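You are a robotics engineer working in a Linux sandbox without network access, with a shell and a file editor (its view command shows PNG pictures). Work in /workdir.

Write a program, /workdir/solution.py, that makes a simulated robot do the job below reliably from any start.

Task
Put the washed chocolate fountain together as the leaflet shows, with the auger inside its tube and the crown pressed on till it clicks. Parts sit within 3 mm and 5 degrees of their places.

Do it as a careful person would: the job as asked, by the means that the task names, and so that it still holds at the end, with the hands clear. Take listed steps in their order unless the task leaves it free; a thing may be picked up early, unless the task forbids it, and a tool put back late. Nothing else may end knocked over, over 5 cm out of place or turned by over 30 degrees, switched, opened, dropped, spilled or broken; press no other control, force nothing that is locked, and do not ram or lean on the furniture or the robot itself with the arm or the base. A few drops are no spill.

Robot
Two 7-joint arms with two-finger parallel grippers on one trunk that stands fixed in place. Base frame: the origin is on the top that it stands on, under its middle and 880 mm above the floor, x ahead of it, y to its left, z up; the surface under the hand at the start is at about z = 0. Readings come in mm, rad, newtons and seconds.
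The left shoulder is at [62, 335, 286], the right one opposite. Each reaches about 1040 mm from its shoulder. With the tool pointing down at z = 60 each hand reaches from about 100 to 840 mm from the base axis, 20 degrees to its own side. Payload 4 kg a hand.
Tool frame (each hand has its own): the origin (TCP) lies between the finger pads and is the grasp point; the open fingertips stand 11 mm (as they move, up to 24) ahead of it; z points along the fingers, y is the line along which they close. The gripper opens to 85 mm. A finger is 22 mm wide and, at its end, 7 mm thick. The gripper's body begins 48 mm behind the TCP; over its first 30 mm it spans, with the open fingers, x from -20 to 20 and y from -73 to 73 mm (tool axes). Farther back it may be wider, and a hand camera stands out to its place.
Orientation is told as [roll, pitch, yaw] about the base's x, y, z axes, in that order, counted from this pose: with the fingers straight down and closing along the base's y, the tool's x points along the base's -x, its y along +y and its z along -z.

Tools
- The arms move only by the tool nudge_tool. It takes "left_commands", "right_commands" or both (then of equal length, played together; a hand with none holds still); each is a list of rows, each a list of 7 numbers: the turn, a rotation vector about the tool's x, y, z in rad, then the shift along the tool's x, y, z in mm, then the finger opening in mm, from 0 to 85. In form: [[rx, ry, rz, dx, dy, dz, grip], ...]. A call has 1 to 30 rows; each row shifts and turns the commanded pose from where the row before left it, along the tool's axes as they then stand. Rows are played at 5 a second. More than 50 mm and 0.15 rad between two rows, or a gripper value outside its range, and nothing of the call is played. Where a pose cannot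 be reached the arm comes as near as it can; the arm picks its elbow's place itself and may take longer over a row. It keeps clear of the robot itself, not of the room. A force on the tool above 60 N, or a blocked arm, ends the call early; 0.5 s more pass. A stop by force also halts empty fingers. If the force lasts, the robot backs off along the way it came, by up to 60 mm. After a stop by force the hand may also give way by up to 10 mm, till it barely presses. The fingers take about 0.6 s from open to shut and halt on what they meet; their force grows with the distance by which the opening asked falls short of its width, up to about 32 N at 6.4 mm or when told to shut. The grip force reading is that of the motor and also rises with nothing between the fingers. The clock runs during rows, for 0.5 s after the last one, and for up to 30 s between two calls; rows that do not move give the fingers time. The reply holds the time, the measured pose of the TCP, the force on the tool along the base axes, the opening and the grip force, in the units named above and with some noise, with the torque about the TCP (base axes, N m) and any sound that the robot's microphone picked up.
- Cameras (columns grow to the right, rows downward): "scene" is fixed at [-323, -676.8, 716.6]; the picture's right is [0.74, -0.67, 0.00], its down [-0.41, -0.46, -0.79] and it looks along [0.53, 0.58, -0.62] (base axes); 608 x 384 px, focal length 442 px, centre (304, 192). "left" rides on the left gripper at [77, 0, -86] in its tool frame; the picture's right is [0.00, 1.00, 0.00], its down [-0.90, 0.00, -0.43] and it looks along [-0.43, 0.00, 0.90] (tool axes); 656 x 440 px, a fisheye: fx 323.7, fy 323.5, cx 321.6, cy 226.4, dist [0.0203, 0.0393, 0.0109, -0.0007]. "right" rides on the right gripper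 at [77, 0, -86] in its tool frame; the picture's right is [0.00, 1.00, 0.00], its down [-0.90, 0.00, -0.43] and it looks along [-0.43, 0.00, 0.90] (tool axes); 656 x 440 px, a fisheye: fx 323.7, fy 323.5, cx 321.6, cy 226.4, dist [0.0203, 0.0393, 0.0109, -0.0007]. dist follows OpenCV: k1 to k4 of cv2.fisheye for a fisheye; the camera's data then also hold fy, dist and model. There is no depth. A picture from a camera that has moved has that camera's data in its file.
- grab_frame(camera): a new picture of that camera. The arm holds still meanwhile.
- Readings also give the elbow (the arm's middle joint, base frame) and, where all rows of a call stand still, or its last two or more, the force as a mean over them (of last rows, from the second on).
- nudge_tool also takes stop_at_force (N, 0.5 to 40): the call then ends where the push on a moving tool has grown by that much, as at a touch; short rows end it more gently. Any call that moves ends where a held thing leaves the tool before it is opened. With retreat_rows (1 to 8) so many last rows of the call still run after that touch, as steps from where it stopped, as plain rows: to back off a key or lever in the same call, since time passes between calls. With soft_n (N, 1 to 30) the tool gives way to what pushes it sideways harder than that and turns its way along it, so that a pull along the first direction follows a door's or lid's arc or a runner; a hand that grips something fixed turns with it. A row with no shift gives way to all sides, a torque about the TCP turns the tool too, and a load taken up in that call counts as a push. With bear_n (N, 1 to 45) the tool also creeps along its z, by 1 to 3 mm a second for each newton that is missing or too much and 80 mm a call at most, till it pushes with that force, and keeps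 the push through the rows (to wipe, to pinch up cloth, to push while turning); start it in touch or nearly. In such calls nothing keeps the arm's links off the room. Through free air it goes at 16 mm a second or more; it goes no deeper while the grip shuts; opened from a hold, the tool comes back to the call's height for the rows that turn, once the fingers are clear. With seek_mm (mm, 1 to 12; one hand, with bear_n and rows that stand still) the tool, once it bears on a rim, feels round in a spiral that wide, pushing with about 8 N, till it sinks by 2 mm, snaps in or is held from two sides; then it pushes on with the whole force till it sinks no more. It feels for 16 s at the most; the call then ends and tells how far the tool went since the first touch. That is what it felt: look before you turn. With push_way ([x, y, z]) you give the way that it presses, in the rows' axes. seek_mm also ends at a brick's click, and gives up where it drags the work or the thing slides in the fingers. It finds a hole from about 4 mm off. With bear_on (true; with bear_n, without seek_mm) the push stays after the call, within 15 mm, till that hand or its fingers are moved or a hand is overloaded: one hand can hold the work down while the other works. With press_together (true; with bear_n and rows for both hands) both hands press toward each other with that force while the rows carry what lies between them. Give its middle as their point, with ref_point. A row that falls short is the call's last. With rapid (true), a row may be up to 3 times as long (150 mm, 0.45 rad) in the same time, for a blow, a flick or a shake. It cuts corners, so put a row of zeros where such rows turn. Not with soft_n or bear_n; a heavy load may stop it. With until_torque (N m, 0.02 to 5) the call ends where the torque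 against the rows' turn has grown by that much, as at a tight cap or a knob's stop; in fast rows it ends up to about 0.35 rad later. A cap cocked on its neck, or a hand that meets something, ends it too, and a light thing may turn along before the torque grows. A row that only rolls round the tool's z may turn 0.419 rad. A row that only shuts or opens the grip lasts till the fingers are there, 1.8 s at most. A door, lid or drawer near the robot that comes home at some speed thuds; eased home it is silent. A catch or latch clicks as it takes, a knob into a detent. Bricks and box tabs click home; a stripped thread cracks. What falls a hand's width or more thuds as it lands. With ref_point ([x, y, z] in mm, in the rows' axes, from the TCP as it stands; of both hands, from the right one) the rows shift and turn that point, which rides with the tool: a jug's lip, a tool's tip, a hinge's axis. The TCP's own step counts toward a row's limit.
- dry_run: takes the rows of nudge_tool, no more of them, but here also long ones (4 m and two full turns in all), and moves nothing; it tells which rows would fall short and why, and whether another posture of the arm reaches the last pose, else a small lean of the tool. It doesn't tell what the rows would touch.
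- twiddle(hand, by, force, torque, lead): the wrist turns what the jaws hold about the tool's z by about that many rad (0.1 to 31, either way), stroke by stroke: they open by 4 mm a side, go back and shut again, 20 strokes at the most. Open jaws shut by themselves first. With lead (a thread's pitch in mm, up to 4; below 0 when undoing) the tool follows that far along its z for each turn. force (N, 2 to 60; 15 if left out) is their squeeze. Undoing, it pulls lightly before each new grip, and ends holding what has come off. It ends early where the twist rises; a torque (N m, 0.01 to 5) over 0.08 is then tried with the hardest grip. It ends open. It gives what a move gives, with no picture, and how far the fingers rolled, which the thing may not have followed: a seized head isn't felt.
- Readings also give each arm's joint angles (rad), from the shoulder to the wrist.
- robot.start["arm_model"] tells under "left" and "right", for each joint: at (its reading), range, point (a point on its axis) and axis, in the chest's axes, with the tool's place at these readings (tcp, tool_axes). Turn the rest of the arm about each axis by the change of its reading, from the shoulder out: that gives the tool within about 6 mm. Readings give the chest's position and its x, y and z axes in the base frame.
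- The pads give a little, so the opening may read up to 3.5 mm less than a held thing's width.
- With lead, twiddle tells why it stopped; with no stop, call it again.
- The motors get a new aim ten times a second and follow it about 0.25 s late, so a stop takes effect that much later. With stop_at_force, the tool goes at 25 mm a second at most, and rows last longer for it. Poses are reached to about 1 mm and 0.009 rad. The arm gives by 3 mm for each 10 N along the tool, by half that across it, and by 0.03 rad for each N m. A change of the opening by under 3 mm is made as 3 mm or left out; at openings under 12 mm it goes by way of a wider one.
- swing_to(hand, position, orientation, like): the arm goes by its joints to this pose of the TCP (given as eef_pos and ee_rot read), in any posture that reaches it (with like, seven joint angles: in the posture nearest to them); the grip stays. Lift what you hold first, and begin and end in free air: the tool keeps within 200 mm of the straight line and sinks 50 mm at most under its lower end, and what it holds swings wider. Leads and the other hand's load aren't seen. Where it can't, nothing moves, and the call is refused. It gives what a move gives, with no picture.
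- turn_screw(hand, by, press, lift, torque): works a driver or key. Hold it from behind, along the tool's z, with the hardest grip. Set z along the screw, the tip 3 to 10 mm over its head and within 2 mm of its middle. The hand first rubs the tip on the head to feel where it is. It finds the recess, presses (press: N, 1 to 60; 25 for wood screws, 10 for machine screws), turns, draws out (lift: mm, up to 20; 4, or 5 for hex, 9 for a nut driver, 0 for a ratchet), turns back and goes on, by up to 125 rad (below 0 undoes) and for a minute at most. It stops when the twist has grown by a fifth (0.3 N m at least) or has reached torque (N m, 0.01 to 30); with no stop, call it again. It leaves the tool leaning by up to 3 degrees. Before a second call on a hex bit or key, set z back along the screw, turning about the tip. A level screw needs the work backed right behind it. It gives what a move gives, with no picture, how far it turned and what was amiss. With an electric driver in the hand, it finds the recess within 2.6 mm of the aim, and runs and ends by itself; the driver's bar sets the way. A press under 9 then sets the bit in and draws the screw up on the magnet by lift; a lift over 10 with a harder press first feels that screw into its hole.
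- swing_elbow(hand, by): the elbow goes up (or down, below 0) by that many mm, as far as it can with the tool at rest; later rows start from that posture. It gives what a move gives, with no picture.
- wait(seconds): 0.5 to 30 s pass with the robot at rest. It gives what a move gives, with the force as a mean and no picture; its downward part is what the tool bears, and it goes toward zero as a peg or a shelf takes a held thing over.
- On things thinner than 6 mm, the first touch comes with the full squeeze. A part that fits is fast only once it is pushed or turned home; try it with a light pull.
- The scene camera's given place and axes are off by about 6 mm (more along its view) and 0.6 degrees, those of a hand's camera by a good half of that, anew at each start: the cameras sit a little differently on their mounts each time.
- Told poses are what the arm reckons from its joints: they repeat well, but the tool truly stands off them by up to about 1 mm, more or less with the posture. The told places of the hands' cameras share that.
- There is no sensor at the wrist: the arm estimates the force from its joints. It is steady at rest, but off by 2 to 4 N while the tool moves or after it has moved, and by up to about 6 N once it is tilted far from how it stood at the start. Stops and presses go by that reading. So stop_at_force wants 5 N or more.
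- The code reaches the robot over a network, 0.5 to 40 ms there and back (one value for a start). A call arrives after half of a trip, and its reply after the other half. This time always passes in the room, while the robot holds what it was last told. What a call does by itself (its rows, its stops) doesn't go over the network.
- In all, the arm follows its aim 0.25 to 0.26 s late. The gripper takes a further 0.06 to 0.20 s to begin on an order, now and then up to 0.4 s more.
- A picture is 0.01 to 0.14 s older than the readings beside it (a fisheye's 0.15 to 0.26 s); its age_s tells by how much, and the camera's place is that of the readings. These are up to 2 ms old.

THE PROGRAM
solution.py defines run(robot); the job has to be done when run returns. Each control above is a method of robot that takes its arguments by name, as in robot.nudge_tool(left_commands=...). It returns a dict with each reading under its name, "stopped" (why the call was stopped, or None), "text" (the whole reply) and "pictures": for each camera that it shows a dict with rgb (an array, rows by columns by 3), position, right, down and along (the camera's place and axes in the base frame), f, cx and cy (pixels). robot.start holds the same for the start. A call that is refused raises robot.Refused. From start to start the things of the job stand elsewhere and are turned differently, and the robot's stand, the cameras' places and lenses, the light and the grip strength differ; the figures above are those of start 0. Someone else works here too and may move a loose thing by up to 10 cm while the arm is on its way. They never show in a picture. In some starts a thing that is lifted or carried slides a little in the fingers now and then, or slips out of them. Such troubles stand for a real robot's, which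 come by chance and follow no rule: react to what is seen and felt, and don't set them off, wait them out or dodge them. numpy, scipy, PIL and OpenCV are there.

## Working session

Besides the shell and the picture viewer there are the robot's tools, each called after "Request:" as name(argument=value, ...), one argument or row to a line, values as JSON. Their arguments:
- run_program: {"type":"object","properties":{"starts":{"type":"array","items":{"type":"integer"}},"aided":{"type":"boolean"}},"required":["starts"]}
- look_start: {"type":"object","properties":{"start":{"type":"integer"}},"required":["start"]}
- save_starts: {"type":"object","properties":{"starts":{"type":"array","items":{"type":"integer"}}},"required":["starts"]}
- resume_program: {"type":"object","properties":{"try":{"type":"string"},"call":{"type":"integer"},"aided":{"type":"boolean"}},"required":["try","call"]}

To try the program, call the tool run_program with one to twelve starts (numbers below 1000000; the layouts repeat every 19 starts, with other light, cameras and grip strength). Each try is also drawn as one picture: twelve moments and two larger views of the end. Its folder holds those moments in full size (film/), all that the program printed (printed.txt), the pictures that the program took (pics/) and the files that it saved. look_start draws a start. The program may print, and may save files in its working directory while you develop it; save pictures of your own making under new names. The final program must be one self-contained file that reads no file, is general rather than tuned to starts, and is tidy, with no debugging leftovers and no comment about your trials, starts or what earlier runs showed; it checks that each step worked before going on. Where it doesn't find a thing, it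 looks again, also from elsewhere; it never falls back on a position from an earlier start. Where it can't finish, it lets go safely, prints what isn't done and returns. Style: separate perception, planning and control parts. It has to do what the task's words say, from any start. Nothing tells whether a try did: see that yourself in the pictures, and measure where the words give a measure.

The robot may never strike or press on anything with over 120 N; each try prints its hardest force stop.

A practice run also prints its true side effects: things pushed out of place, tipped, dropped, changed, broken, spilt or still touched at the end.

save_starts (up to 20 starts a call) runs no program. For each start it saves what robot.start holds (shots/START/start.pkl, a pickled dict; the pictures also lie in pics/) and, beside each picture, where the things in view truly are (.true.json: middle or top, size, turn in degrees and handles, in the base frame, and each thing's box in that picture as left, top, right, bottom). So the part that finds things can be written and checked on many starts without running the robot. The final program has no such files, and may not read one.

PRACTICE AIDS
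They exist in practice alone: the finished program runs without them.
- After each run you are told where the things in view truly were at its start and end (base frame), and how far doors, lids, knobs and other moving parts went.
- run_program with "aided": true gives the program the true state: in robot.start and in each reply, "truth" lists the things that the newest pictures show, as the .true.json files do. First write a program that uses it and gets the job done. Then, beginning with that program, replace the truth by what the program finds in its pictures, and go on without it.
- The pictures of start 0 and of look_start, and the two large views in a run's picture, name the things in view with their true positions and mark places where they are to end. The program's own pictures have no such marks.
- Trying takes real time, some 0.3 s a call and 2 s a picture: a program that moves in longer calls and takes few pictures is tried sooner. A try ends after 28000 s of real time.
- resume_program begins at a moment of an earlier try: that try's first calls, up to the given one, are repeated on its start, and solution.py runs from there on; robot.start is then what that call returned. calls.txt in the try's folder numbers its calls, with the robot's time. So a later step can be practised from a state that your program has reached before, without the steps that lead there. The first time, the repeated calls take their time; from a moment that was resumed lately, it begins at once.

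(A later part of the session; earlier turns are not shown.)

```bash
cd /workdir; cat src/40_kin.py src/45_plan.py
```

```text
# ======================================================================================
# Planning: arms, clearances and ways
# ======================================================================================

class Chain:
    """The kinematics of one arm, for batches of postures."""

    def __init__(self, model, chest, chest_axes):
        self.at = np.array(model["at"])
        self.limits = np.array(model["range"])
        self.points = chest + np.array(model["point"]) @ chest_axes
        self.axes = unit(np.array(model["axis"]) @ chest_axes)
        self.tcp = chest + np.array(model["tcp"]) @ chest_axes
        self.tool = Rotation.from_matrix((np.array(model["tool_axes"]) @ chest_axes).T).as_matrix()
        self.cross = transposed(np.cross(self.axes[:, None], np.eye(3)))
        tcp, self.upright_tool, points, axes = self.forward(np.zeros(7))
        self.signs = np.sign(axes[:, 1] + axes[:, 2])
        self.shoulder = points[1]
        self.upper, self.fore, self.hand = np.diff([*points[[1, 3, 5], 2], tcp[2]])

    def forward(self, q):
        """TCP, tool axes, and a point and the axis of each joint."""
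        rotation = np.broadcast_to(np.eye(3), q.shape[:-1] + (3, 3))
        shift = np.zeros(q.shape[:-1] + (3,))
        points, axes = [], []
        for i in range(7):
            points.append(rotation @ self.points[i] + shift)
            axes.append(rotation @ self.axes[i])
            a, k = (q[..., i] - self.at[i])[..., None, None], self.cross[i]
            rotation = rotation @ (np.eye(3) + np.sin(a) * k + (1 - np.cos(a)) * (k @ k))
            shift = points[-1] - rotation @ self.points[i]
        return rotation @ self.tcp + shift, rotation @ self.tool, np.stack(points, -2), np.stack(axes, -2)

    def follow(self, q, tcp, tool, rounds=2):
        """Go toward a pose by least joint motion, as the arm does.  Gives the posture and the miss."""
        for _ in range(rounds):
            now, now_tool, points, axes = self.forward(q)
            twist = np.cross(transposed(now_tool), transposed(tool)).sum(axis=-2) / 2
            miss = np.concatenate([(tcp - now) / 1000, twist], axis=-1)
            columns = np.concatenate([np.cross(axes, now[..., None, :] - points) / 1000, axes], axis=-1)
            pull = np.linalg.solve(transposed(columns) @ columns + 2e-5 * np.eye(6), miss[..., None])
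            q = q + np.clip((columns @ pull)[..., 0], -0.4, 0.4)
        return q, 1000 * norm(miss[..., :3]) + 300 * norm(miss[..., 3:])

    def postures(self, tcp, tool):
        """Postures for each pose, over elbow swivels and both wrist bends: (pose index, q)."""
        grid = itertools.product(range(len(tcp)), np.radians([0, -22, 22, -45, 45]), (1, -1))
        grid = np.array(list(grid)).reshape(-1, 3)
        index, swivel, bend = grid[:, 0].astype(int), grid[:, 1:2], grid[:, 2]
        reach = tcp[index] - self.hand * tool[index, :, 2] - self.shoulder
        length = norm(reach)[:, None]
        usable = (length[:, 0] > 245) & (length[:, 0] < self.upper + self.fore - 15)
        index, swivel, bend, reach, length = (a[usable] for a in (index, swivel, bend, reach, length))
        if not len(index):
            return index, np.zeros((0, 7))
        way = reach / length
        across = unit(np.cross(UP, way))
        along = (self.upper ** 2 - self.fore ** 2 + length ** 2) / (2 * length)
        out = np.cross(way, across) * np.cos(swivel) + across * np.sin(swivel)
        upper = unit(way * along + out * np.sqrt(self.upper ** 2 - along ** 2))
        fore = unit(reach - self.upper * upper)
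        hinge = unit(np.cross(upper, fore))
        upper_frame, fore_frame = (np.stack([np.cross(hinge, z), hinge, z], axis=-1) for z in (upper, fore))
        ahead, behind = (self._zyz(upper_frame, np.full(len(index), s)) for s in (1, -1))
        wound = [np.abs(a[:, [0, 2]]).max(axis=1, keepdims=True) for a in (ahead, behind)]
        wrist = self._zyz(transposed(fore_frame) @ tool[index] @ self.upright_tool.T, bend)
        q = np.column_stack([np.where(wound[0] <= wound[1], ahead, behind), angle_between(upper, fore), wrist])
        q, miss = self.follow(q * self.signs, tcp[index], tool[index], 4)
        good = (miss < 1) & (self.strain(q) < np.inf)
        return index[good], q[good]

    @staticmethod
    def _zyz(m, sign):
        return np.column_stack([np.arctan2(sign * m[:, 1, 2], sign * m[:, 0, 2]),
                                sign * np.arccos(np.clip(m[:, 2, 2], -1, 1)),
                                np.arctan2(sign * m[:, 2, 1], -sign * m[:, 2, 0])])

    def strain(self, q):
        """How awkward a posture is: near a joint's end or a straight wrist.  Infinite if too near."""
        room = np.minimum(q - self.limits[:, 0], self.limits[:, 1] - q)
        room = room - [0.35, 0.3, 0.35, 0.04, 0.35, 0.15, 0.35]
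        cost = np.sum(np.maximum(1 - room / [0.6, 0.4, 0.6, 0.2, 0.6, 0.3, 0.6], 0) ** 2, axis=-1)
        cost = cost + 1.5 * np.maximum(1 - np.abs(q[..., 5]) / 0.5, 0) ** 2
        return np.where((room > 0).all(axis=-1), cost, np.inf)


FINGERS = 12


def hand_balls(opening):
    """Balls (x, y, z, radius) in the tool frame that cover a hand, its FINGERS first."""
    half, tip = opening / 2, float(fingertip(opening))
    pads = [(x, half + 4, tip - back, 4.5) for x in (-6.5, 6.5) for back in (4.5, 14)]
    links = [(0, half + 9, tip - 30, 11), (0, half + 14, tip - 50, 16), (0, half / 2 + 36, -58, 16),
             (0, 14, -70, 22), (12, 8, -57, 9), (48, 24, -168, 28)]
    middle = [(0, 0, -108, 42), (80, 0, -94, 20), (52, 0, -112, 14), (0, 0, -155, 46), (0, 0, -205, 46),
              (0, 0, -255, 46)]
    paired = [(x, s * y, z, r) for x, y, z, r in pads + links for s in (1, -1)]
    return np.array(paired + middle)


def load_balls(body):
    """Balls that cover a body, in the frame that its pose is given in."""
    radius, height = body.shape.radius, body.shape.height
    if body.shape.long:
        centres = [body.at(h) for h in np.linspace(radius, height - radius, 7)]
        return np.column_stack([centres, np.full(7, radius)])
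    ring = heading(np.arange(12) * np.pi / 6) * (radius - height / 2) @ basis(body.axis).T + body.middle
    return np.column_stack([np.vstack([ring, body.middle]), np.full(13, height / 2)])


def placed_balls(balls, tcp, tool):
    centres = tcp[..., None, :] + balls[:, :3] @ transposed(tool)
    return np.concatenate([centres, np.broadcast_to(balls[:, 3:], centres.shape[:-1] + (1,))], axis=-1)


def arm_balls(points):
    """Balls that cover an arm from its wrist to its shoulder, for its joints' points."""
    shoulder, elbow, wrist = (points[..., i, None, :] for i in (1, 3, 5))
    centres = np.concatenate([wrist + (elbow - wrist) * np.linspace(0, 1, 5)[:, None],
                              elbow + (shoulder - elbow) * np.linspace(0.2, 0.8, 4)[:, None]], axis=-2)
    radii = np.array([52, 46, 46, 50, 62, 55, 55, 55, 55.0])[:, None]
    return np.concatenate([centres, np.broadcast_to(radii, centres.shape[:-1] + (1,))], axis=-1)


def rod_distance(points, a, b):
    a, way = np.asarray(a, float), np.asarray(b, float) - a
    share = np.clip(np.sum((points - a) * way, axis=-1) / np.sum(way * way, axis=-1), 0, 1)
    return norm(points - a - share[..., None] * way)


def way_through(nodes, clear):
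    """A short way from the first node to the second, by links that pass the test `clear`; or None."""
    lengths = norm(nodes[:, None] - nodes)
    costs = 0.3 + lengths + 0.6 * lengths ** 2
    for _ in range(120):
        following = dijkstra(costs, indices=1, return_predecessors=True)[1]
        if following[0] < 0:
            break
        path = [0]
        while path[-1] != 1:
            path.append(following[path[-1]])
        path = np.array(path)
        blocked = np.flatnonzero(~clear(nodes[path[:-1]], nodes[path[1:]]))
        if not len(blocked):
            way = [0]
            while way[-1] < len(path) - 1:
                ahead = clear(nodes[path[way[-1:]]], nodes[path[way[-1] + 1:]])
                way.append(way[-1] + 1 + max(np.flatnonzero(ahead), default=0))
            return list(nodes[path[way[1:]]])
        for a, b in zip(path[blocked], path[blocked + 1]):
            alike = np.outer(lengths[a] < 0.3 * lengths[a, b], lengths[b] < 0.3 * lengths[a, b])
            costs += 2.0 * (alike | alike.T)
            costs[a, b] = costs[b, a] = np.inf
    return None


@dataclass
class Room:
    """What one arm has to keep clear of: furniture, the robot itself and the parts."""

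    SHELF_FRONT, SHELF_UNDERSIDE = 345.0, 510.0      # the wall shelf, at the nearest it may be
    LEAFLET_FOOT, LEAFLET_SLOPE = 470.0, 0.73
    CROWDED_FROM = 340.0                             # crockery may stand on the counter behind this
    ABOVE_FLAT, ABOVE_LOW, ABOVE_ALL = 32.0, 90.0, 155.0    # over boards; low parts; anything loose

    chain: Chain
    bodies: list
    other_arm: np.ndarray                            # balls that cover it
    floor: float                                     # how high the hand keeps on its ways

    @property
    def travel_height(self):
        return self.floor + 18

    def lift_height(self, point):
        """How high a hand at this point has to rise before it may travel."""
        below = [body for body in self.bodies if norm((body.middle - point)[:2]) < 75]
        return max([self.floor, *(body.top[2] for body in below)]) + 18

    def without(self, *shapes):
        return replace(self, bodies=[body for body in self.bodies if body.shape not in shapes])

    def down_to(self, q, balls):
        """The room, its floor lowered if need be to let the hand be in these postures."""
        z, radii = np.moveaxis(placed_balls(balls, *self.chain.forward(q)[:2])[..., 2:], -1, 0)
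        return replace(self, floor=min(self.floor, (z - radii).min() - 16))

    def shelf_distance(self, balls):
        x, _, z, radii = np.moveaxis(balls, -1, 0)
        return np.hypot(np.maximum(self.SHELF_FRONT - x, 0), np.maximum(self.SHELF_UNDERSIDE - z, 0)) - radii

    def headroom(self, q, balls):
        """The least distance from the wall shelf of the arm and of these balls on its tool."""
        tcp, tool, points, _ = self.chain.forward(q)
        return self.shelf_distance(np.concatenate([placed_balls(balls, tcp, tool), arm_balls(points)], -2)).min(-1)

    def gap(self, q, balls, floor=None):
        """The least clearance of the arm and of these balls on its tool."""
        tcp, tool, points, _ = self.chain.forward(q)
        on_tool = placed_balls(balls, tcp, tool)
        every = np.concatenate([on_tool, arm_balls(points)], axis=-2)
        centres, (x, _, z, radii) = every[..., :3], np.moveaxis(every, -1, 0)
        fixed = [z - (self.floor if floor is None else floor),
                 self.shelf_distance(every) + radii,
                 (self.LEAFLET_FOOT + self.LEAFLET_SLOPE * z - x) / np.hypot(1, self.LEAFLET_SLOPE),
                 rod_distance(centres, (0, 0, 0), (0, 0, 100)) - 85,
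                 rod_distance(centres, (0, 0, 100), (-200, 0, 1000)) - 40,
                 *(body.distance(centres) for body in self.bodies)]
        gaps = [(np.minimum.reduce(fixed) - radii).min(axis=-1)]
        shoulder = self.chain.shoulder
        for a, b in ((shoulder * [1, 1, 0], shoulder), (shoulder * [1, -1, 0], shoulder * [1, -1, 1]),
                     (shoulder, points[..., 3, None, :])):
            gaps.append((rod_distance(on_tool[..., :3], a, b) - 55 - on_tool[..., 3]).min(axis=-1))
        big = every[..., np.r_[balls[:, 3] > 15, np.ones(9, bool)], :]
        for *centre, radius in self.other_arm:
            gaps.append((norm(big[..., :3] - centre) - big[..., 3]).min(axis=-1) - radius - 15)
        return np.minimum.reduce(gaps)

    def crowding(self, q, balls):
        """How far the hand reaches, low down, into the crowded back of the counter."""
        x, _, z, radii = np.moveaxis(placed_balls(balls, *self.chain.forward(q)[:2]), -1, 0)
        return np.maximum(np.minimum(x + radii - self.CROWDED_FROM, self.ABOVE_ALL + radii - z), 0).max(axis=-1)

    def passable(self, start, goal, balls):
        """A test for the postures on a way: well clear of all, or as clear as the way's ends are."""
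        ends = np.array([start, goal])
        least, most = min(15.0, *(self.gap(ends, balls) - 3)), self.crowding(ends, balls).max() + 8
        return lambda q: (self.gap(q, balls) > least) & (self.crowding(q, balls) < most)

    def waypoints(self, start, goal, balls, spacing):
        """Free postures, no nearer to each other than the spacing, that a way might lead through."""
        random = np.random.default_rng(0)
        places = random.uniform([140, -620, self.floor + 40], [330, 620, 400], (160, 3))
        tools = tool_axes(heading(random.uniform(0, 2 * np.pi, 160)), UP, random.uniform(0, 0.9, 160))
        between = start + (goal - start) * np.clip(random.uniform(-0.2, 1.2, (1500, 1)), 0, 1)
        between += random.normal(0, 1, (1500, 7)) * random.choice([1, 2.5, 4.5], (1500, 1)) * (0.1 + spacing / 6)
        q = np.vstack([self.chain.postures(places, tools)[1], between[self.chain.strain(between) < np.inf]])
        q = q[(self.gap(q, balls) > 24) & (self.crowding(q, balls) < 1) & (self.chain.forward(q)[1][:, 2, 2] < -0.1)]
        q = q[np.argsort((norm(q - start) + norm(q - goal)) * random.uniform(1, 1.5, len(q)))]
        return q[~np.tril(norm(q[:, None] - q) < spacing, -1).any(axis=1)][:350]

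    def route(self, start, goal, balls):
        """Postures that lead by straight joint moves from start to goal, or None."""
        passable = self.passable(start, goal, balls)

        def clear(a, b):
            shares = np.linspace(0, 1, 3 + int(np.abs(b - a).sum(axis=-1).max() / 0.2))[1:-1, None, None]
            return passable(a + (b - a) * shares).all(axis=0)

        if clear(start[None], goal[None])[0]:
            return [goal]
        ways = (way_through(np.vstack([start, goal, self.waypoints(start, goal, balls, spacing)]), clear)
                for spacing in (0.25, 0.45, 0.7))
        return next(filter(None, ways), None)

    def glide(self, start, goal, balls):
        """The tool poses of a joint move, if the arm can follow them safely by itself; else None."""
        count = 1 + int(max(norm(goal - start), np.abs(goal - start).sum() / 2) / 0.11)
        poses = list(zip(*self.chain.forward(np.linspace(start, goal, count + 1)[1:])[:2]))
        path = [start]
        for pose in poses:
            path.append(self.chain.follow(path[-1], *pose, rounds=3)[0])
        path = np.array(path)
        steady = np.abs(path[-1] - goal).max() < 0.45 and np.abs(np.diff(path, axis=0)).max() < 0.2
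        safe = (self.chain.strain(path[1:]) < 2.5).all() and self.passable(start, goal, balls)(path).all()
        return poses if steady and safe else None


def steps_between(a, b, length=25.0, angle=0.13):
    """Poses from a to b (each a batch of TCPs and tool axes), straight and evenly turning."""
    twist = turn_vector(transposed(a[1]) @ b[1])
    count = max(1, int(np.ceil(max(norm(b[0] - a[0]).max() / length, norm(twist).max() / angle))))
    return [(a[0] + (b[0] - a[0]) * k / count, a[1] @ turn(twist * k / count)) for k in range(1, count + 1)]


def rehearse(chain, q, poses):
    """Play straight moves through the poses from postures q.  Gives each leg's postures, and a cost."""
    now, legs, worst, travel = chain.forward(q)[:2], [], np.zeros(len(q)), np.zeros(len(q))
    for pose in poses:
        leg = []
        for step in steps_between(now, pose, 30.0, 0.2):
            before = q
            q, miss = chain.follow(q, *step)
            travel += norm(q - before)
            lost = (miss > 12) | (np.abs(q - before).max(axis=1) > 0.55)
            worst = np.where(lost, np.inf, np.maximum(worst, chain.strain(q)))
            leg.append(q)
        legs.append(np.array(leg))
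        now = pose
    return legs, worst + 0.15 * travel



CAMERA_PLACE = np.array([77.0, 0.0, -86.0])      # in the tool frame
CAMERA_PITCH = 0.444                             # the camera looks this far toward the fingers


def plan_view(room, start, balls, target, distance, azimuth=None, slant=0.1):
    """Postures, best first, whose camera sees the target from this distance.

    The line of sight is about `slant` off the vertical; `azimuth` is where the camera's side of
    the hand should point.
    """
    grid = np.array(list(itertools.product(np.radians(np.arange(-180, 180, 15)), np.radians([0, 20, 40, 60]),
                                           (-0.25, -0.05, 0.15))))
    toward, lean, in_picture = grid.T
    tool = tool_axes(heading(toward), UP, lean)
    sight = CAMERA_PITCH + in_picture
    ray = np.column_stack([-np.sin(sight), np.zeros(len(grid)), np.cos(sight)])
    tcp = target - apply(tool, CAMERA_PLACE + distance * ray)
    cost = 3 * np.abs(np.abs(lean - sight) - slant) + np.abs(in_picture + 0.1)
    if azimuth is not None:
        cost += 2 * angle_between(heading(toward), heading(azimuth))
    index, q = room.chain.postures(tcp, tool)
    q = q[np.argsort(cost[index] + room.chain.strain(q) + 0.4 * norm(q - start))][:400]
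    return q[(room.gap(q, balls) > 15) & (room.crowding(q, balls) < 1)]


def plan_parking(room, start, balls):
    """Postures, best first, at the arm's own end of the counter, out of the other arm's way."""
    side = np.sign(room.chain.shoulder[1])
    toward = np.radians(np.arange(-180, 180, 30))
    tcp = np.tile([215.0, 610.0 * side, 290.0], (len(toward), 1))
    _, q = room.chain.postures(tcp, tool_axes(heading(toward), UP, np.zeros(len(toward))))
    q = q[np.argsort(2 * room.chain.strain(q) + 0.4 * norm(q - start))]
    return q[room.gap(q, balls) > 15]
```

```bash
cd /workdir; cat src/46_transfer.py src/50_scene.py
```

```text
LEANS = (0.0, 0.2, 0.4, 0.6, 0.85, 1.05, 1.3, 1.55)
AZIMUTHS = np.radians(np.arange(0, 360, 15))
SPARE_OPENING = 15.0                             # the open fingers stand this much wider than a part


def raised(tcp, tool, balls, height):
    """The pose lifted, if need be, till all these balls are above the height."""
    z, radii = np.moveaxis(placed_balls(balls, tcp, tool)[..., 2:], -1, 0)
    return tcp + UP * np.maximum(height - (z - radii).min(axis=-1), 0)[..., None], tool


def clearance(bodies, balls):
    """The least distance of these placed balls from the bodies."""
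    gaps = [(body.distance(balls[..., :3]) - balls[..., 3]).min(axis=-1) for body in bodies]
    return np.minimum.reduce([np.full(balls.shape[:-2], np.inf), *gaps])


@dataclass
class Grasp:
    """A way to take a part: the side from which the hand leans in, how far, and how deep the pads reach.

    With a lean below zero the hand is rolled over, so that its camera is nearer the part's foot.
    """
    body: Body
    toward: np.ndarray
    lean: float
    depth: float
    lying: bool                                      # whether the part lies now, or is to be laid down
    from_foot: bool = False                          # whether lean and depth count from the other end
    run_up: float = 75.0                             # between the hand's first and last look at the part

    def pose(self, back=0.0):
        """The tool's pose at the grip, or drawn back from it along the fingers."""
        end = self.body.flipped() if self.from_foot else self.body
        axis, lean = end.axis, abs(self.lean)
        toward = unit(self.toward - axis * (self.toward @ axis)[..., None])
        tool = tool_axes(toward, axis, np.full(toward.shape[:-1], lean))
        c, s = np.cos(lean), max(np.sin(lean), 1e-6)
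        rise = 0.35 * self.depth
        inside = (min(22 * c, rise * c / s) - min(30 * s, rise * s / c)) / 2
        if self.lying:
            inside = max(inside, 22 * c - 8)         # the pads end 8 mm under a lying part's axis
        lowest_corner = end.top - self.depth * axis - inside * toward
        tcp = lowest_corner - tool @ [-11.0, 0.0, fingertip(self.body.shape.width) + back]
        return tcp, tool * [-1, -1, 1] if self.lean < 0 else tool

    @property
    def stand_offs(self):
        """How far back the hand takes its first and its last look at the part."""
        last = 22 + min(self.depth / np.cos(self.lean), 38)
        return last + self.run_up, last


@dataclass
class Site:
    """Where a part's foot is to be, the height where it first meets something, and what it goes on."""
    foot: np.ndarray
    entry: float
    stack: list
    dislike: float = 0.0
    lying: bool = False

    def standing(self, held):
        """What is to stand upright here: a held part, or a flat thing that covers it as it lies."""
        if not self.lying:
            return held
        up = unit(held.axis * held.axis[2] - UP)
        return Body(LYING, held.middle - held.shape.radius * up, up)

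    def at(self, height):
        return self.foot + UP * (np.asarray(height, float)[..., None] - self.foot[2])

    def above(self, room):
        return self.at(max(self.entry + 18, room.travel_height))

    def holds(self, body):
        """Whether a part at this pose is home."""
        offset = body.foot - self.foot
        return body.tilt < 0.08 and norm(offset[:2]) < 5 and abs(offset[2]) < body.shape.slack + 0.3


def carrying_pose(held, foot, like):
    """The pose, near the axes `like`, that stands a held part upright with its foot here."""
    tool = shortest_turn(like @ held.axis, UP) @ like
    return foot - tool @ held.foot, tool


def lowest_reach(held, site):
    """How low a held part's foot can go before the hand itself would meet the stack."""
    heights = np.linspace(site.entry, site.foot[2], 60)
    balls = placed_balls(hand_balls(held.shape.width)[FINGERS:], *carrying_pose(held, site.at(heights), TOOL_DOWN))
    return heights[max(np.cumprod(clearance(site.stack, balls) > 6).sum() - 1, 0)]


def path_cost(room, legs, balls):
    """What it costs to take a hand low along these postures: infinite if it could meet something."""
    q = np.concatenate(legs)
    gap = room.gap(q, balls[FINGERS:], Room.ABOVE_FLAT).min(axis=0)
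    fingers = placed_balls(balls[:FINGERS], *room.chain.forward(q)[:2])
    gap = np.minimum(gap, clearance(room.bodies, fingers).min(axis=0))
    on_counter = (fingers[..., 2] - fingers[..., 3]).min(axis=(0, 2)) < 3
    cost = 0.004 * np.maximum(28 - gap, 0) ** 2 + 0.015 * room.crowding(q, balls).max(axis=0)
    return np.where((gap < 3) | on_counter, np.inf, cost)


def plan_placing(room, start, held, site, aside=np.zeros(3)):
    """Postures, best first, from which a held part can be put on the site; and their costs.

    They stand off from over the site by `aside`, in the tool's axes.
    """
    axis, held = held.axis, site.standing(held)
    empty = hand_balls(held.shape.width + SPARE_OPENING)
    tcp, tool = carrying_pose(held, site.above(room), turn(UP * AZIMUTHS[:, None]) @ TOOL_DOWN)
    index, q = room.chain.postures(tcp + tool @ aside, tool)
    laden = np.vstack([hand_balls(held.shape.width), load_balls(held)])
    usable = room.gap(q, laden) > 10
    index, q = index[usable], q[usable]
    if not len(q):
        return q, np.zeros(0)
    tcp, tool = tcp[index], tool[index]
    drop = lowest_reach(held, site) - site.foot[2]
    down = tcp - site.above(room) + site.foot + drop * UP, tool
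    clear = max(site.above(room)[2], site.foot[2] + held.shape.height + 25)
    legs, cost = rehearse(room.chain, q, [(tcp, tool), down, raised(*down, empty, clear)])
    cost += path_cost(room.without(*(body.shape for body in site.stack)), legs, empty)
    cost += 0.03 * drop + (0 if start is None else 0.25 * norm(q - start))
    if site.lying:                                   # it is best stood up again by an arm that its top points to
        far_shoulder = np.abs(room.chain.shoulder) * [1, -np.sign(site.foot[1]), 0]
        cost += 1.2 * angle_between(tool @ axis, unit(far_shoulder - site.foot))
    order = np.argsort(cost)[:np.isfinite(cost).sum()]
    return q[order], cost[order]


def grasps(body, lying, failed_leans):
    """The grasps to consider, each from all sides at once, as (dislike, grasp); the most liked first."""
    shape, options = body.shape, []
    ends = [(body, False)]
    if body.tilt > 1:
        ends.append((body.flipped(), False) if shape is COLLAR else (body, True))
    leans = (*LEANS, *-np.array(LEANS[3:])) if lying else LEANS
    depths = (*shape.depths, 20, 50, 85) if lying and shape.long else shape.depths
    sides = turn(body.axis * AZIMUTHS[:, None]) @ unit(np.cross(body.axis, np.cross(body.axis, UP + [1e-3, 0, 0])))
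    for lean, depth, (end, from_foot) in itertools.product(leans, depths, ends):
        dislike = 2.5 * abs(abs(lean) - (1.05 if lying else shape.lean)) + 0.5 * (lean < 0)
        dislike += 0.3 * depths.index(depth) + 0.7 * failed_leans.count(lean)
        if lean not in shape.blind_leans:
            options.append((dislike, Grasp(end, sides, lean, depth, lying, from_foot)))
    return sorted(options, key=lambda option: option[0])


def way_out(body, others):
    """The shift that frees a part, just lifted, from whatever hangs over it."""
    shifts = np.vstack([np.zeros(3), *(r * heading(AZIMUTHS) for r in (12, 24, 40))]) + 12 * UP
    path = np.concatenate([shifts[:, None] / 2, shifts[:, None] + np.arange(0, 120, 8)[:, None] * UP], axis=1)
    gaps = clearance(others, placed_balls(load_balls(body), path, np.eye(3)))
    return shifts[np.argmax(np.minimum(gaps, 5).mean(axis=1) + np.minimum(gaps.min(axis=1), 4) - 0.06 * norm(shifts))]


def plan_taking(room, start, grasp):
    """From where a grasp can be made: its sides, postures to begin with, postures after the lift, costs."""
    body = grasp.body
    empty = hand_balls(body.shape.width + SPARE_OPENING)
    tcp, tool = grasp.pose()
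    on_hand = placed_balls(empty, tcp, tool)
    sides = np.flatnonzero((tool[:, 2, 2] < -0.42) & (clearance([body], on_hand) > 0.5)
                           & (clearance(room.bodies, on_hand) > 2) & (on_hand[..., 2].min(axis=1) > 6))
    first_look = grasp.pose(grasp.stand_offs[0])[0]
    index, q = room.chain.postures(*raised(first_look[sides], tool[sides], empty, room.travel_height))
    usable = room.gap(q, empty) > 10
    sides, q = sides[index[usable]], q[usable]
    if not len(q):
        return sides, q, q, np.zeros(0)
    grip = tcp[sides], tool[sides]
    freed = grip[0] + way_out(body, room.bodies), grip[1]
    lifted = raised(*freed, load_balls(body.in_tool(tcp[0], tool[0])), room.lift_height(body.middle))
    legs, cost = rehearse(room.chain, q, [(first_look[sides], grip[1]), grip, freed, lifted])
    cost += path_cost(room, legs, empty) + 0.15 * norm(q - start)
    return tuple(values[np.isfinite(cost)] for values in (sides, q, legs[-1][-1], cost))


def plan_pick(room, start, body, sites, failed_leans=()):
    """Ways to take a loose part and put it on one of the sites: (cost, posture, grasp, site), best first."""
    room, ways = room.without(body.shape), []

    def promising(cost):
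        return not ways or cost < min(way[0] for way in ways)

    for dislike, grasp in grasps(body, body.tilt > 1 or sites[0].lying, failed_leans):
        if not promising(dislike + 1):
            break
        sides, postures, lifted, costs = plan_taking(room, start, grasp)
        if not len(sides):                           # under the shelf the hand has to keep low
            dislike, grasp = dislike + 2, replace(grasp, run_up=25.0)
            sides, postures, lifted, costs = plan_taking(replace(room, floor=Room.ABOVE_FLAT + 10), start, grasp)
        held = grasp.body.in_tool(*(values[0] for values in grasp.pose()))
        for site in sites if len(sides) else ():
            if (site.lying or not grasp.from_foot) and promising(dislike + costs.min() + site.dislike + 0.3):
                placings, placing_costs = plan_placing(room, None, held, site)
                if len(placings):
                    onward = (placing_costs + 0.3 * norm(placings - lifted[:, None])).min(axis=1)
                    ways += [(cost, q, replace(grasp, toward=grasp.toward[side]), site) for cost, q, side
                             in zip(dislike + site.dislike + costs + onward, postures, sides)]
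    return sorted(ways, key=lambda way: way[0])


def side_steps(shot, held, above, guide):
    """Steps aside from over the site, in the tool's axes, to see the guide past a load; with costs, best first."""
    tcp, tool = carrying_pose(held, above, TOOL_DOWN)
    steps = np.vstack([np.zeros(3), *(r * heading(AZIMUTHS[::2]) for r in (50, 70, 95, 130, 180, 240))])
    rim = (guide.middle if guide.shape is BASE else guide.top) + heading(AZIMUTHS) * (guide.shape.radius + 7)
    points = ((rim - steps[:, None] - tcp) @ tool).reshape(-1, 3)
    eye = (shot.eye - shot.tcp) @ shot.axes
    seen = shot.shows(shot.tcp + points @ shot.axes.T) & ~held.shape.hides(held.local(points), held.local(eye))
    costs = 0.015 * norm(steps) - 10 * seen.reshape(len(steps), -1).mean(axis=1)
    return [(costs[i] - costs.min(), steps[i] @ tool) for i in np.argsort(costs)]


def plan_approach(room, start, shot, held, site, guide):
    """Postures, best first, beside the site, that show the guide and from which a part can be fitted."""
    here, ways = room.chain.forward(start)[0], []
    for dislike, aside in side_steps(shot, held, site.above(room), guide)[:40]:
        if ways and dislike > 0.8:
            break
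        postures, costs = plan_placing(room, start, held, site, aside)
        note('CARRY aside', aside, dislike, costs[:1])  #dbg
        ways += zip(dislike + costs + 0.004 * norm(room.chain.forward(postures)[0] - here), postures)
    return [q for _, q in sorted(ways, key=lambda way: way[0])]


def free_spots(shot, bodies, radius, near_to):
    """Bare places on the counter that this shot shows, where a part could be stood; best first."""
    spots = np.array([(x, y, 0.0) for x in range(170, 341, 15) for y in range(-480, 481, 15)])
    patch = np.vstack([r * heading(AZIMUTHS) for r in np.linspace(4, radius + 13, 8)])
    where = shot.index(shot.project(spots[:, None] + patch))
    grey = cv2.GaussianBlur(shot.rgb.mean(axis=2), (0, 0), 1.2)[where] / shot.ground.mean()
    unevenness = np.ptp(grey, axis=1) / grey.mean(axis=1)
    room = np.minimum.reduce([body.distance(spots + z * UP) for body in bodies for z in (10, 80)])
    bare = shot.free[where].all(axis=1) & (np.abs(np.log(grey.mean(axis=1))) < 0.5)
    bare &= (unevenness < 0.3 + 0.003 * radius) & (room > radius + 30)
    cost = 8 * unevenness - 0.02 * np.minimum(room, radius + 95)
    cost += 0.003 * norm(spots - near_to) + 0.01 * np.abs(spots[:, 0] - 290)
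    chosen = []
    for spot in spots[bare][np.argsort(cost[bare])]:
        if all(norm(spot - other) > 50 for other in chosen):
            chosen.append(spot)
    return chosen


class Scene:
    """What is known of the counter: the fountain so far, the loose parts and what else stands near."""

    def __init__(self):
        self.stack, self.loose, self.crockery, self.snags = [], {}, [], []
        self.mislaid = dict.fromkeys(ORDER)          # parts to look for, each as last seen, or None

    @property
    def bodies(self):
        return [*self.stack, *self.loose.values(), *self.crockery, *self.snags]

    @property
    def unfitted(self):
        return [shape for shape in ORDER if not self.in_stack(shape)]

    def others(self, shape):
        return [body for body in self.bodies if body.shape is not shape]

    def in_stack(self, shape):
        return next((body for body in self.stack if body.shape is shape), None)

    def mislay(self, shape, last_seen=None):
        self.mislaid[shape] = self.loose.pop(shape, last_seen)

    def lay(self, body):
        """Note where a loose part is."""
        before = self.mislaid.pop(body.shape, None) or self.loose.get(body.shape)
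        self.loose[body.shape] = right_way_up(body, before) if before else body

    def seat(self, shape):
        """Note that a part is home in the fountain."""
        self.mislaid.pop(shape, None)
        self.stack.append(Body(shape, self.site(shape).foot))

    def floor(self, but=None):
        """How high the hands keep on their ways: over all that is loose, but for this part."""
        tall = [body.shape for body in self.loose.values() if body.top[2] > Room.ABOVE_LOW - 20]
        tall += [shape for shape in self.mislaid if shape.long]
        return Room.ABOVE_ALL if set(tall) - {but} else Room.ABOVE_LOW

    def site(self, shape):
        """The place of a part in the fountain."""
        middle = self.in_stack(shape.guide).top
        return Site(np.array([middle[0], middle[1], shape.seat]), shape.entry, list(self.stack))

    def loose_on_fountain(self):
        return next((body for body in self.loose.values() if norm((body.middle - self.stack[0].foot)[:2]) < 30), None)

    def fallen_on(self, shape):
        """The loose parts that lie against this one, or it itself if it lies."""
        body = self.loose.get(shape)
        return body and [other.shape for other in self.loose.values() if other.tilt > 1 and body.distance(
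            other.at(np.linspace(0, other.shape.height, 20)[:, None])).min() < other.shape.radius + 4]
```

```bash
cd /workdir; cat src/60_hand.py src/62_arms.py src/64_scout.py
```

```text
# ======================================================================================
# Control
# ======================================================================================

class Trouble(Exception):
    """A step did not go as planned; the job looks again and tries it anew."""


class NoWay(Trouble):
    """An arm cannot get to where it was to go."""


class Hand:
    """One arm with its gripper and camera."""

    def __init__(self, robot, side):
        self.robot, self.side = robot, side
        start = robot.start
        self.chain = Chain(start["arm_model"][side], np.array(start["chest position"]),
                           np.array(start["chest axes"]))
        self.sign = np.sign(self.chain.shoulder[1])
        self.mount = Mount()
        self.load = None                             # the part that it holds, in the tool frame
        self.parked = False
        self.heard_click = False
        self._read(start)
        self.grip = float(np.clip(self.opening, 0, 85))

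    def _read(self, reply):
        self.reply = reply
        sounds = " ".join(line for line in reply["text"].splitlines() if line.startswith("heard"))
        self.heard_click |= "snap" in sounds or "click" in sounds
        if self.side + "_eef_pos" in reply:
            self.tcp = np.array(reply[self.side + "_eef_pos"], float)
            self.tool = Rotation.from_euler("xyz", reply[self.side + "_ee_rot"]).as_matrix() @ TOOL_DOWN
            self.q = np.array(reply[self.side + "_joint angles"], float)
            self.force = np.array(reply[self.side + "_contact_force"], float)  #dbg
            self.opening = float(reply[self.side + "_opening"])

    def _call(self, control, **arguments):
        """Call one of the robot's controls; gives why it was stopped, or None."""
        try:
            self._read(getattr(self.robot, control)(**arguments))
        except self.robot.Refused as refusal:
            raise NoWay(f"the {self.side} arm refused a move: {refusal}") from None
        if self.slipped:
            raise Trouble(f"the {self.load.shape.name} slipped out of the {self.side} hand")
        return self.reply.get("stopped")

    @property
    def slipped(self):
        return bool(self.load) and abs(self.opening - self.load.shape.width) > 9

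    @property
    def carried(self):
        return self.load.moved(self.tool, self.tcp)

    @property
    def balls(self):
        return np.vstack([hand_balls(self.opening), *([load_balls(self.load)] if self.load else [])])

    @property
    def fingertips(self):
        half = self.opening / 2 + 4
        return self.tcp + np.array([[0, y, fingertip(self.opening) - 3] for y in (-half, half)]) @ self.tool.T

    def outline(self, q):
        """Balls that cover the whole arm in a posture."""
        tcp, tool, points, _ = self.chain.forward(q)
        on_tool = placed_balls(self.balls, tcp, tool)
        return np.vstack([on_tool[on_tool[:, 3] > 11], arm_balls(points)])

    def rows(self, poses, length=40.0, angle=0.145):
        rows, now = [], (self.tcp, self.tool)
        for pose in poses:
            for step in steps_between(now, pose, length, angle):
                twist, shift = turn_vector(now[1].T @ step[1]), now[1].T @ (step[0] - now[0])
                rows.append([*map(float, twist), *map(float, shift), self.grip])
                now = step
        return rows

    def play(self, rows, **options):
        """Play rows; gives why they were stopped, or None."""
        for first in range(0, len(rows), 30):
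            stopped = self._call("nudge_tool", **{self.side + "_commands": rows[first:first + 30]}, **options)
            if stopped:
                return stopped
        return None

    def move(self, *poses, length=40.0):
        """Straight moves through free air."""
        stopped = self.play(self.rows(poses, length))
        if stopped:
            raise Trouble(f"the {self.side} hand was stopped: {stopped}")
        if norm(self.tcp - poses[-1][0]) > 12:
            raise NoWay(f"the {self.side} hand fell short of its aim")

    def shift(self, by):
        self.move((self.tcp + by, self.tool), length=25.0)

    def touch(self, pose, length):
        """Go toward a pose in rows of this length till the tool meets something; gives whether it did."""
        stopped = self.play(self.rows([pose], length), stop_at_force=6.0)
        if stopped and "changed by as much" not in stopped:
            raise Trouble(f"the {self.side} hand was stopped: {stopped}")
        return bool(stopped)

    def feel(self, shift, length):
        start = self.tcp  #dbg
        met = self.touch((self.tcp + shift, self.tool), length)
        note('feel', shift, '->', self.tcp - start, 'F', self.force, met)  #dbg
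        return met

    def ease_down(self, tcp, tool):
        """Come down on a pose in short steps, averaging out how far the arm strays from its aim."""
        met = self.touch((tcp + 6 * UP, tool), 4.0)
        for step, height in enumerate((6, 4, 2), start=2):
            miss, twist = tcp + height * UP - self.tcp, turn_vector(tool @ self.tool.T)
            met = met or self.touch((self.tcp + miss / step - 2 * UP, turn(twist / step) @ self.tool), 4.0)
        note('ease', self.tcp - tcp, np.degrees(turn_vector(self.tool @ tool.T)), met)  #dbg
        return met

    def press(self, force):
        """Push straight down with this force for a moment, then ease off."""
        self.play([[0.0] * 6 + [self.grip]] * 7, bear_n=force, push_way=(-UP @ self.tool).tolist())
        note('pressed', force, self.force, self.heard_click)  #dbg

    def rise(self, height):
        """Go straight up till the hand and its load are above this height."""
        tcp, tool = raised(self.tcp, self.tool, self.balls, height)
        if tcp[2] > self.tcp[2] + 1:
            self.move((self.tcp + UP * min(24, tcp[2] - self.tcp[2]) / 2, tool), (tcp, tool), length=24.0)

        self.grip = float(opening)
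        self.play([[0.0] * 6 + [self.grip]] * 2)

    def swing(self, goal):
        """Go by the joints to a posture, in short swings that keep to the straight joint move."""
        start = self.q
        count = int(np.ceil((np.abs(goal - start) / [1.5, 0.8, 1.5, 0.8, 1.5, 1.0, 3.0]).max()))
        for q in np.linspace(start, goal, count + 1)[1:]:
            tcp, tool = self.chain.forward(q)[:2]
            angles = Rotation.from_matrix(tool @ TOOL_DOWN).as_euler("xyz")
            stopped = self._call("swing_to", hand=self.side, position=tcp.tolist(), orientation=angles.tolist(),
                                 like=q.tolist())
            if stopped:
                raise Trouble(f"the {self.side} arm was stopped: {stopped}")

    def travel(self, room, goals):
        """Go through free air to the first of these postures that a way leads to; gives its index."""
        self.parked, tried = False, []
        for index, goal in enumerate(goals):
            if len(tried) >= 6 or any(np.abs(goal - other)[:6].max() < 0.4 for other in tried):
                continue
            tried.append(goal)
            room_used = room.down_to(np.array([self.q, goal]), self.balls)
            try:
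                for via in room_used.route(self.q, goal, self.balls) or ():
                    poses = room_used.glide(self.q, via, self.balls)
                    if poses:
                        self.move(*poses, length=48.0)
                    if np.abs(self.q - via).max() > 0.6 or not poses:
                        self.swing(via)
                    if np.array_equal(via, goal):
                        return index
            except NoWay:
                continue
        raise NoWay(f"the {self.side} arm found no way to its aim")

    def shoot(self):
        """A picture from the hand's camera, once the arm has come to rest."""
        time.sleep(0.35)
        self._call("grab_frame", camera=self.side)
        return Shot(self.reply["pictures"][self.side], self.mount, self.tcp, self.tool, self.opening)


class Arms:
    """Both arms: one works while the other waits at its own end of the counter."""

    def __init__(self, robot, scene):
        self.scene = scene
        self.hands = [Hand(robot, "left"), Hand(robot, "right")]

    def other(self, hand):
        return self.hands[hand is self.hands[0]]

    def room(self, hand, shape=None):
        """The room of a hand that is to deal with this part."""
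        other = self.other(hand)
        wide_load = hand.load and hand.load.shape is BOWL    # it starts clear of the tall parts, and leaves them
        floor = Room.ABOVE_LOW if wide_load else self.scene.floor(shape)
        return Room(hand.chain, self.scene.bodies, other.outline(other.q), floor)

    def cleared_room(self, hand, shape):
        """The same, as it will be once the other arm is parked."""
        room, other = self.room(hand, shape), self.other(hand)
        if not other.parked:
            for q in plan_parking(self.room(other), other.q, other.balls)[:1]:
                room.other_arm = other.outline(q)
        return room

    def draw_back(self):
        """Bring the hands out from under the shelf."""
        for hand in self.hands:
            if hand.tcp[0] > 270:
                hand.move((np.r_[270, hand.tcp[1:]], hand.tool))

    def lift(self, hand, floor=None):
        """Go straight up to where a hand and its load are free to travel, or as far as the shelf allows."""
        room = self.room(hand)
        room = replace(room, floor=floor or room.floor)
        height = room.lift_height(hand.tcp)
        tcp, tool = raised(hand.tcp, hand.tool, hand.balls, height)
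        (leg,), _ = rehearse(hand.chain, hand.q[None], [(tcp[None], tool[None])])
        headroom = room.headroom(np.vstack([hand.q, leg[:, 0]]), hand.balls)
        free_share = np.cumprod(headroom[1:] > min(2, headroom[0] - 1)).mean()
        hand.rise(height - (1 - free_share) * (tcp[2] - hand.tcp[2]))

    def park(self, hand):
        if not hand.parked:
            room = self.room(hand)
            hand.travel(room, plan_parking(room, hand.q, hand.balls))
            hand.parked = True

    def use(self, hand, shape=None):
        """Clear the way for a hand; gives its room."""
        self.park(self.other(hand))
        return self.room(hand, shape)

    def look(self, target, distance, azimuth=None, slant=0.1, hand=None):
        """A shot of the target by this hand, or else by the nearer empty one; None if out of reach."""
        hand = hand or min(self.hands, key=lambda h: (bool(h.load), -h.sign * target[1]))
        room = replace(self.use(hand), floor=Room.ABOVE_ALL)
        try:
            self.lift(hand, room.floor)
            hand.travel(room, plan_view(room, hand.q, hand.balls, np.asarray(target, float), distance, azimuth, slant))
        except NoWay:
            return None
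        return hand.shoot()

    def looks(self, target, distance, azimuths, slant=0.1, hand=None):
        return list(filter(None, (self.look(target, distance, azimuth, slant, hand) for azimuth in azimuths)))


class Scout:
    """Moves the cameras about to find things, and keeps the scene up to date."""

    FAR, CLOSE = 400.0, 290.0

    def __init__(self, arms, scene):
        self.arms, self.scene = arms, scene
        self.surveyed = False
        self.turns = itertools.cycle((0.0, 0.9, -0.9, 1.6, -0.5))    # each new search looks from elsewhere

    def sweep(self, hand, turned=0.0):
        """Shots that cover a hand's half of the counter."""
        shots = [self.arms.look((300, y * hand.sign, 0), self.FAR, (azimuth + turned) * hand.sign, hand=hand)
                 for y, azimuth in ((520, 0.4), (340, 0.0), (130, -0.3))]
        return list(filter(None, shots))

    def calibrate(self, hand, base, shots):
        """Look at the motor base from two sides, and learn from it how the hand's camera sits."""
        shots += self.arms.looks(base.middle, self.CLOSE, hand.sign * np.array([-1.7, 0.4]), hand=hand)
        return fit([base], [resting_prior(base)], shots, (7, 6, 5) + COARSE, calibrate=True)[0]

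    def find_base(self):
        """Sweep the counter with both hands and find the motor base; gives the shots."""
        shots = []
        for turned, (first, second) in ((0.0, self.arms.hands), (0.9, self.arms.hands[::-1])):
            shots += self.sweep(first, turned)
            for guess in guesses([Body(BASE, np.zeros(3))], [Overhead(shot) for shot in shots], COUNTER, 2):
                base = self.calibrate(first, guess, shots)
                note('base', guess.score, base)  #dbg
                if base.score > LIKELY:
                    shots += self.sweep(second, turned)
                    self.scene.stack = [self.calibrate(second, base, shots)]
                    return shots
                for hand in self.arms.hands:
                    hand.mount.error = np.zeros(6)
        raise Trouble("the motor base was not found")

    def survey(self):
        """Find everything, and learn how the cameras sit."""
        shots = self.find_base()
        overheads = [Overhead(shot) for shot in shots]
        for shape in (BOWL, LARGE, MIDDLE, SMALL, CROWN, COLLAR):
            self.choose(shape, find(shape, shots, overheads, self.scene.bodies))
        bodies = self.scene.bodies
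        priors = [resting_prior(body) if levelled(body) else near(body, 10, 4, 0.15) for body in bodies]
        base, *loose = fit(bodies, priors, shots, (2.5, 2) + FINE, calibrate=True)
        self.scene.stack, self.scene.loose = [base], {body.shape: body for body in loose}
        note('calibrated', base, *loose, *[hand.mount.error * [1, 1, 1, 57, 57, 57] for hand in self.arms.hands])  #dbg
        overheads = [Overhead(shot) for shot in shots]
        self.scene.crockery = find_beaker(shots, overheads, self.scene.bodies)
        note('beaker', *self.scene.crockery)  #dbg
        for shape in (TUBE, AUGER):
            self.choose(shape, find(shape, shots, overheads, self.scene.bodies))

    def inspect(self, body):
        """Close shots of what may be this part.  A lying tube shows best from its ends, an auger from its sides."""
        if body.tilt < 1 or not body.shape.long:
            return self.arms.looks(body.middle, self.CLOSE, (-0.8, 0.8), 0.3)
        along = np.arctan2(body.axis[1], body.axis[0])
        if body.shape is TUBE:
            return self.arms.looks(body.middle, self.CLOSE, along + np.array([0, np.pi]), 0.6)
        return self.arms.looks(body.middle, self.CLOSE, along + np.array([0.5, -0.5]) * np.pi, 0.25)

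    def choose(self, shape, candidates, fallen=False):
        """Take one of these for the part, after a closer look if in doubt; gives whether it did."""
        note('candidates', *candidates[:3])  #dbg
        rivals = [body for body in candidates[:3] if body.score > max(0.18, 0.65 * candidates[0].score)]
        doubtful = rivals[1:] or fallen or any(body.tilt > 1 for body in rivals)
        if rivals and rivals[0].score > (SURE if doubtful else LIKELY + 0.05):
            self.scene.lay(rivals[0])
            return True
        found = []
        for body in rivals:
            if all(other.score < SURE - 0.05 and norm(other.middle - body.middle) > 40 for other in found):
                shots = self.inspect(body)
                found += find(shape, shots, [Overhead(shot) for shot in shots], self.scene.others(shape),
                              around(body.middle, 80), body, fallen)[:1]
                note('  closer', *found)  #dbg
        found = [body for body in found if body.score > LIKELY]
        if found:
            self.scene.lay(max(found, key=lambda b: b.score))
        return bool(found)

    def catch_up(self):
        """Find whatever is not yet known, or is no longer where it was seen."""
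        scene = self.scene
        if not scene.stack:
            self.arms.draw_back()
            self.survey()
        if BASE in scene.mislaid:
            self.search_fountain()
            del scene.mislaid[BASE]
        for shape, last_seen in list(scene.mislaid.items()):
            self.search(shape, last_seen)
        if not self.surveyed:                       # it was stood to dry beside the auger
            scene.loose[TUBE], self.surveyed = right_way_up(scene.loose[TUBE], scene.loose[AUGER]), True
            note('way up', scene.loose[TUBE], scene.loose[TUBE].axis)  #dbg

    def search(self, shape, last_seen):
        """Find a part anew: first near where it was last seen, then all over the counter."""
        note('SEARCH', shape.name, last_seen)  #dbg

        def among(shots, area, fallen=False):
            overheads, others = [Overhead(shot) for shot in shots], self.scene.others(shape)
            return self.choose(shape, find(shape, shots, overheads, others, area, None, fallen), fallen)

        turned = next(self.turns)
        if last_seen:
            spot = last_seen.middle * [1, 1, 0]
            if shape is self.scene.unfitted[0] and norm(spot - self.scene.stack[0].foot) < 60:
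                if self.see_on_site(shape, self.arms.looks(self.scene.site(shape).at(shape.seat + shape.height / 2),
                                                           self.CLOSE, (-0.8, 0.8), 0.5)):
                    return
            if among(self.arms.looks(spot, self.FAR, turned + np.array([-1.2, 1.2]), 0.25), around(spot, 200), True):
                return
        side = last_seen.middle[1] if last_seen else 0
        for hand in sorted(self.arms.hands, key=lambda h: -h.sign * side):
            if among(self.sweep(hand, turned), COUNTER):
                return
        raise Trouble(f"the {shape.name} was not found")

    def search_fountain(self):
        """Find the fountain anew, near where it stood."""
        stack = self.scene.stack
        marker = stack[:2][-1]
        shots = self.arms.looks(marker.middle, self.FAR, (-0.7, 0.7))
        rough = guesses([Body(marker.shape, marker.foot * UP)], [Overhead(shot) for shot in shots],
                        around(marker.foot, 160), 3)
        shifts = [(body.foot - marker.foot) * [1, 1, 0] for body in rough]
        rest = [body for body in stack if body is not marker]
        found = [fit([body], [resting_prior(body)], shots, COARSE, [other.shifted(shift) for other in rest])[0]
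                 for body, shift in zip(rough, shifts)]
        note('fountain', *found)  #dbg
        best = max(found, key=lambda b: b.score, default=None)
        if not best or best.score < LIKELY:
            raise Trouble("the fountain was not found")
        stack[:] = [body.shifted((best.foot - marker.foot) * [1, 1, 0]) for body in stack]

    def see_loose(self, body, shots):
        """Learn from the shots, the newest last, just where a loose part is; gives its pose."""
        others = self.scene.others(body.shape)
        seen = refine(body, shots, others)
        note('seen', seen, seen.middle - body.middle)  #dbg
        if seen.score < 0.28 or norm(seen.middle - body.middle) > 12 or not still_there(seen, shots[-1], others):
            raise Trouble(f"the {body.shape.name} is not where it was")
        self.scene.lay(seen)
        return seen

    def see_load(self, hand):
        """Take a shot and learn from it how the hand holds its part; gives the shot."""
        shot, carried = hand.shoot(), hand.carried
        seen = find_held(carried, shot)
        note('load', seen, 'change', (seen.foot - carried.foot) @ hand.tool, np.degrees((seen.axis - carried.axis) @ hand.tool))  #dbg
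        if seen.score > 0.25:
            hand.load = seen.in_tool(hand.tcp, hand.tool)
        shot.carried = [hand.carried]
        return shot

    def see_stack(self, shots, guide):
        """Learn from shots just where the fountain and its guiding part stand."""
        stack = self.scene.stack
        marker = stack[:2][-1]
        seen, = fit([marker], [near(marker, 10, 0.7, 0.003)], shots, (6, 5) + COARSE, self.scene.others(marker.shape))
        note('marker', seen, seen.foot - marker.foot)  #dbg
        if seen.score < 0.25:
            self.scene.mislay(BASE)
            raise Trouble("the fountain is not where it was")
        stack[:] = [body.shifted((seen.foot - marker.foot) * [1, 1, 0]) for body in stack]
        index = [body.shape for body in stack].index(guide)
        seen, = fit([stack[index]], [near(stack[index], 2, 0.7, 0.008)], shots, COARSE[2:], self.scene.others(guide))
        note('guide', seen, seen.top - stack[index].top)  #dbg
        if seen.score > 0.25:
            stack[index] = Body(guide, np.r_[seen.top[:2], guide.seat])

    def see_on_site(self, shape, shots, caught_too=True):
        """Learn from shots whether a part is on its seat, or caught above it; gives whether it is."""
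        site = self.scene.site(shape)
        seen = find_on_site(shape, site, shots)
        note('ON SITE', seen, seen.foot - site.foot, site.holds(seen))  #dbg
        if seen.score > LIKELY - 0.05 and site.holds(seen):
            self.scene.seat(shape)
        elif seen.score > LIKELY + 0.05 and caught_too:
            self.scene.lay(seen)
        else:
            return False
        return True
```

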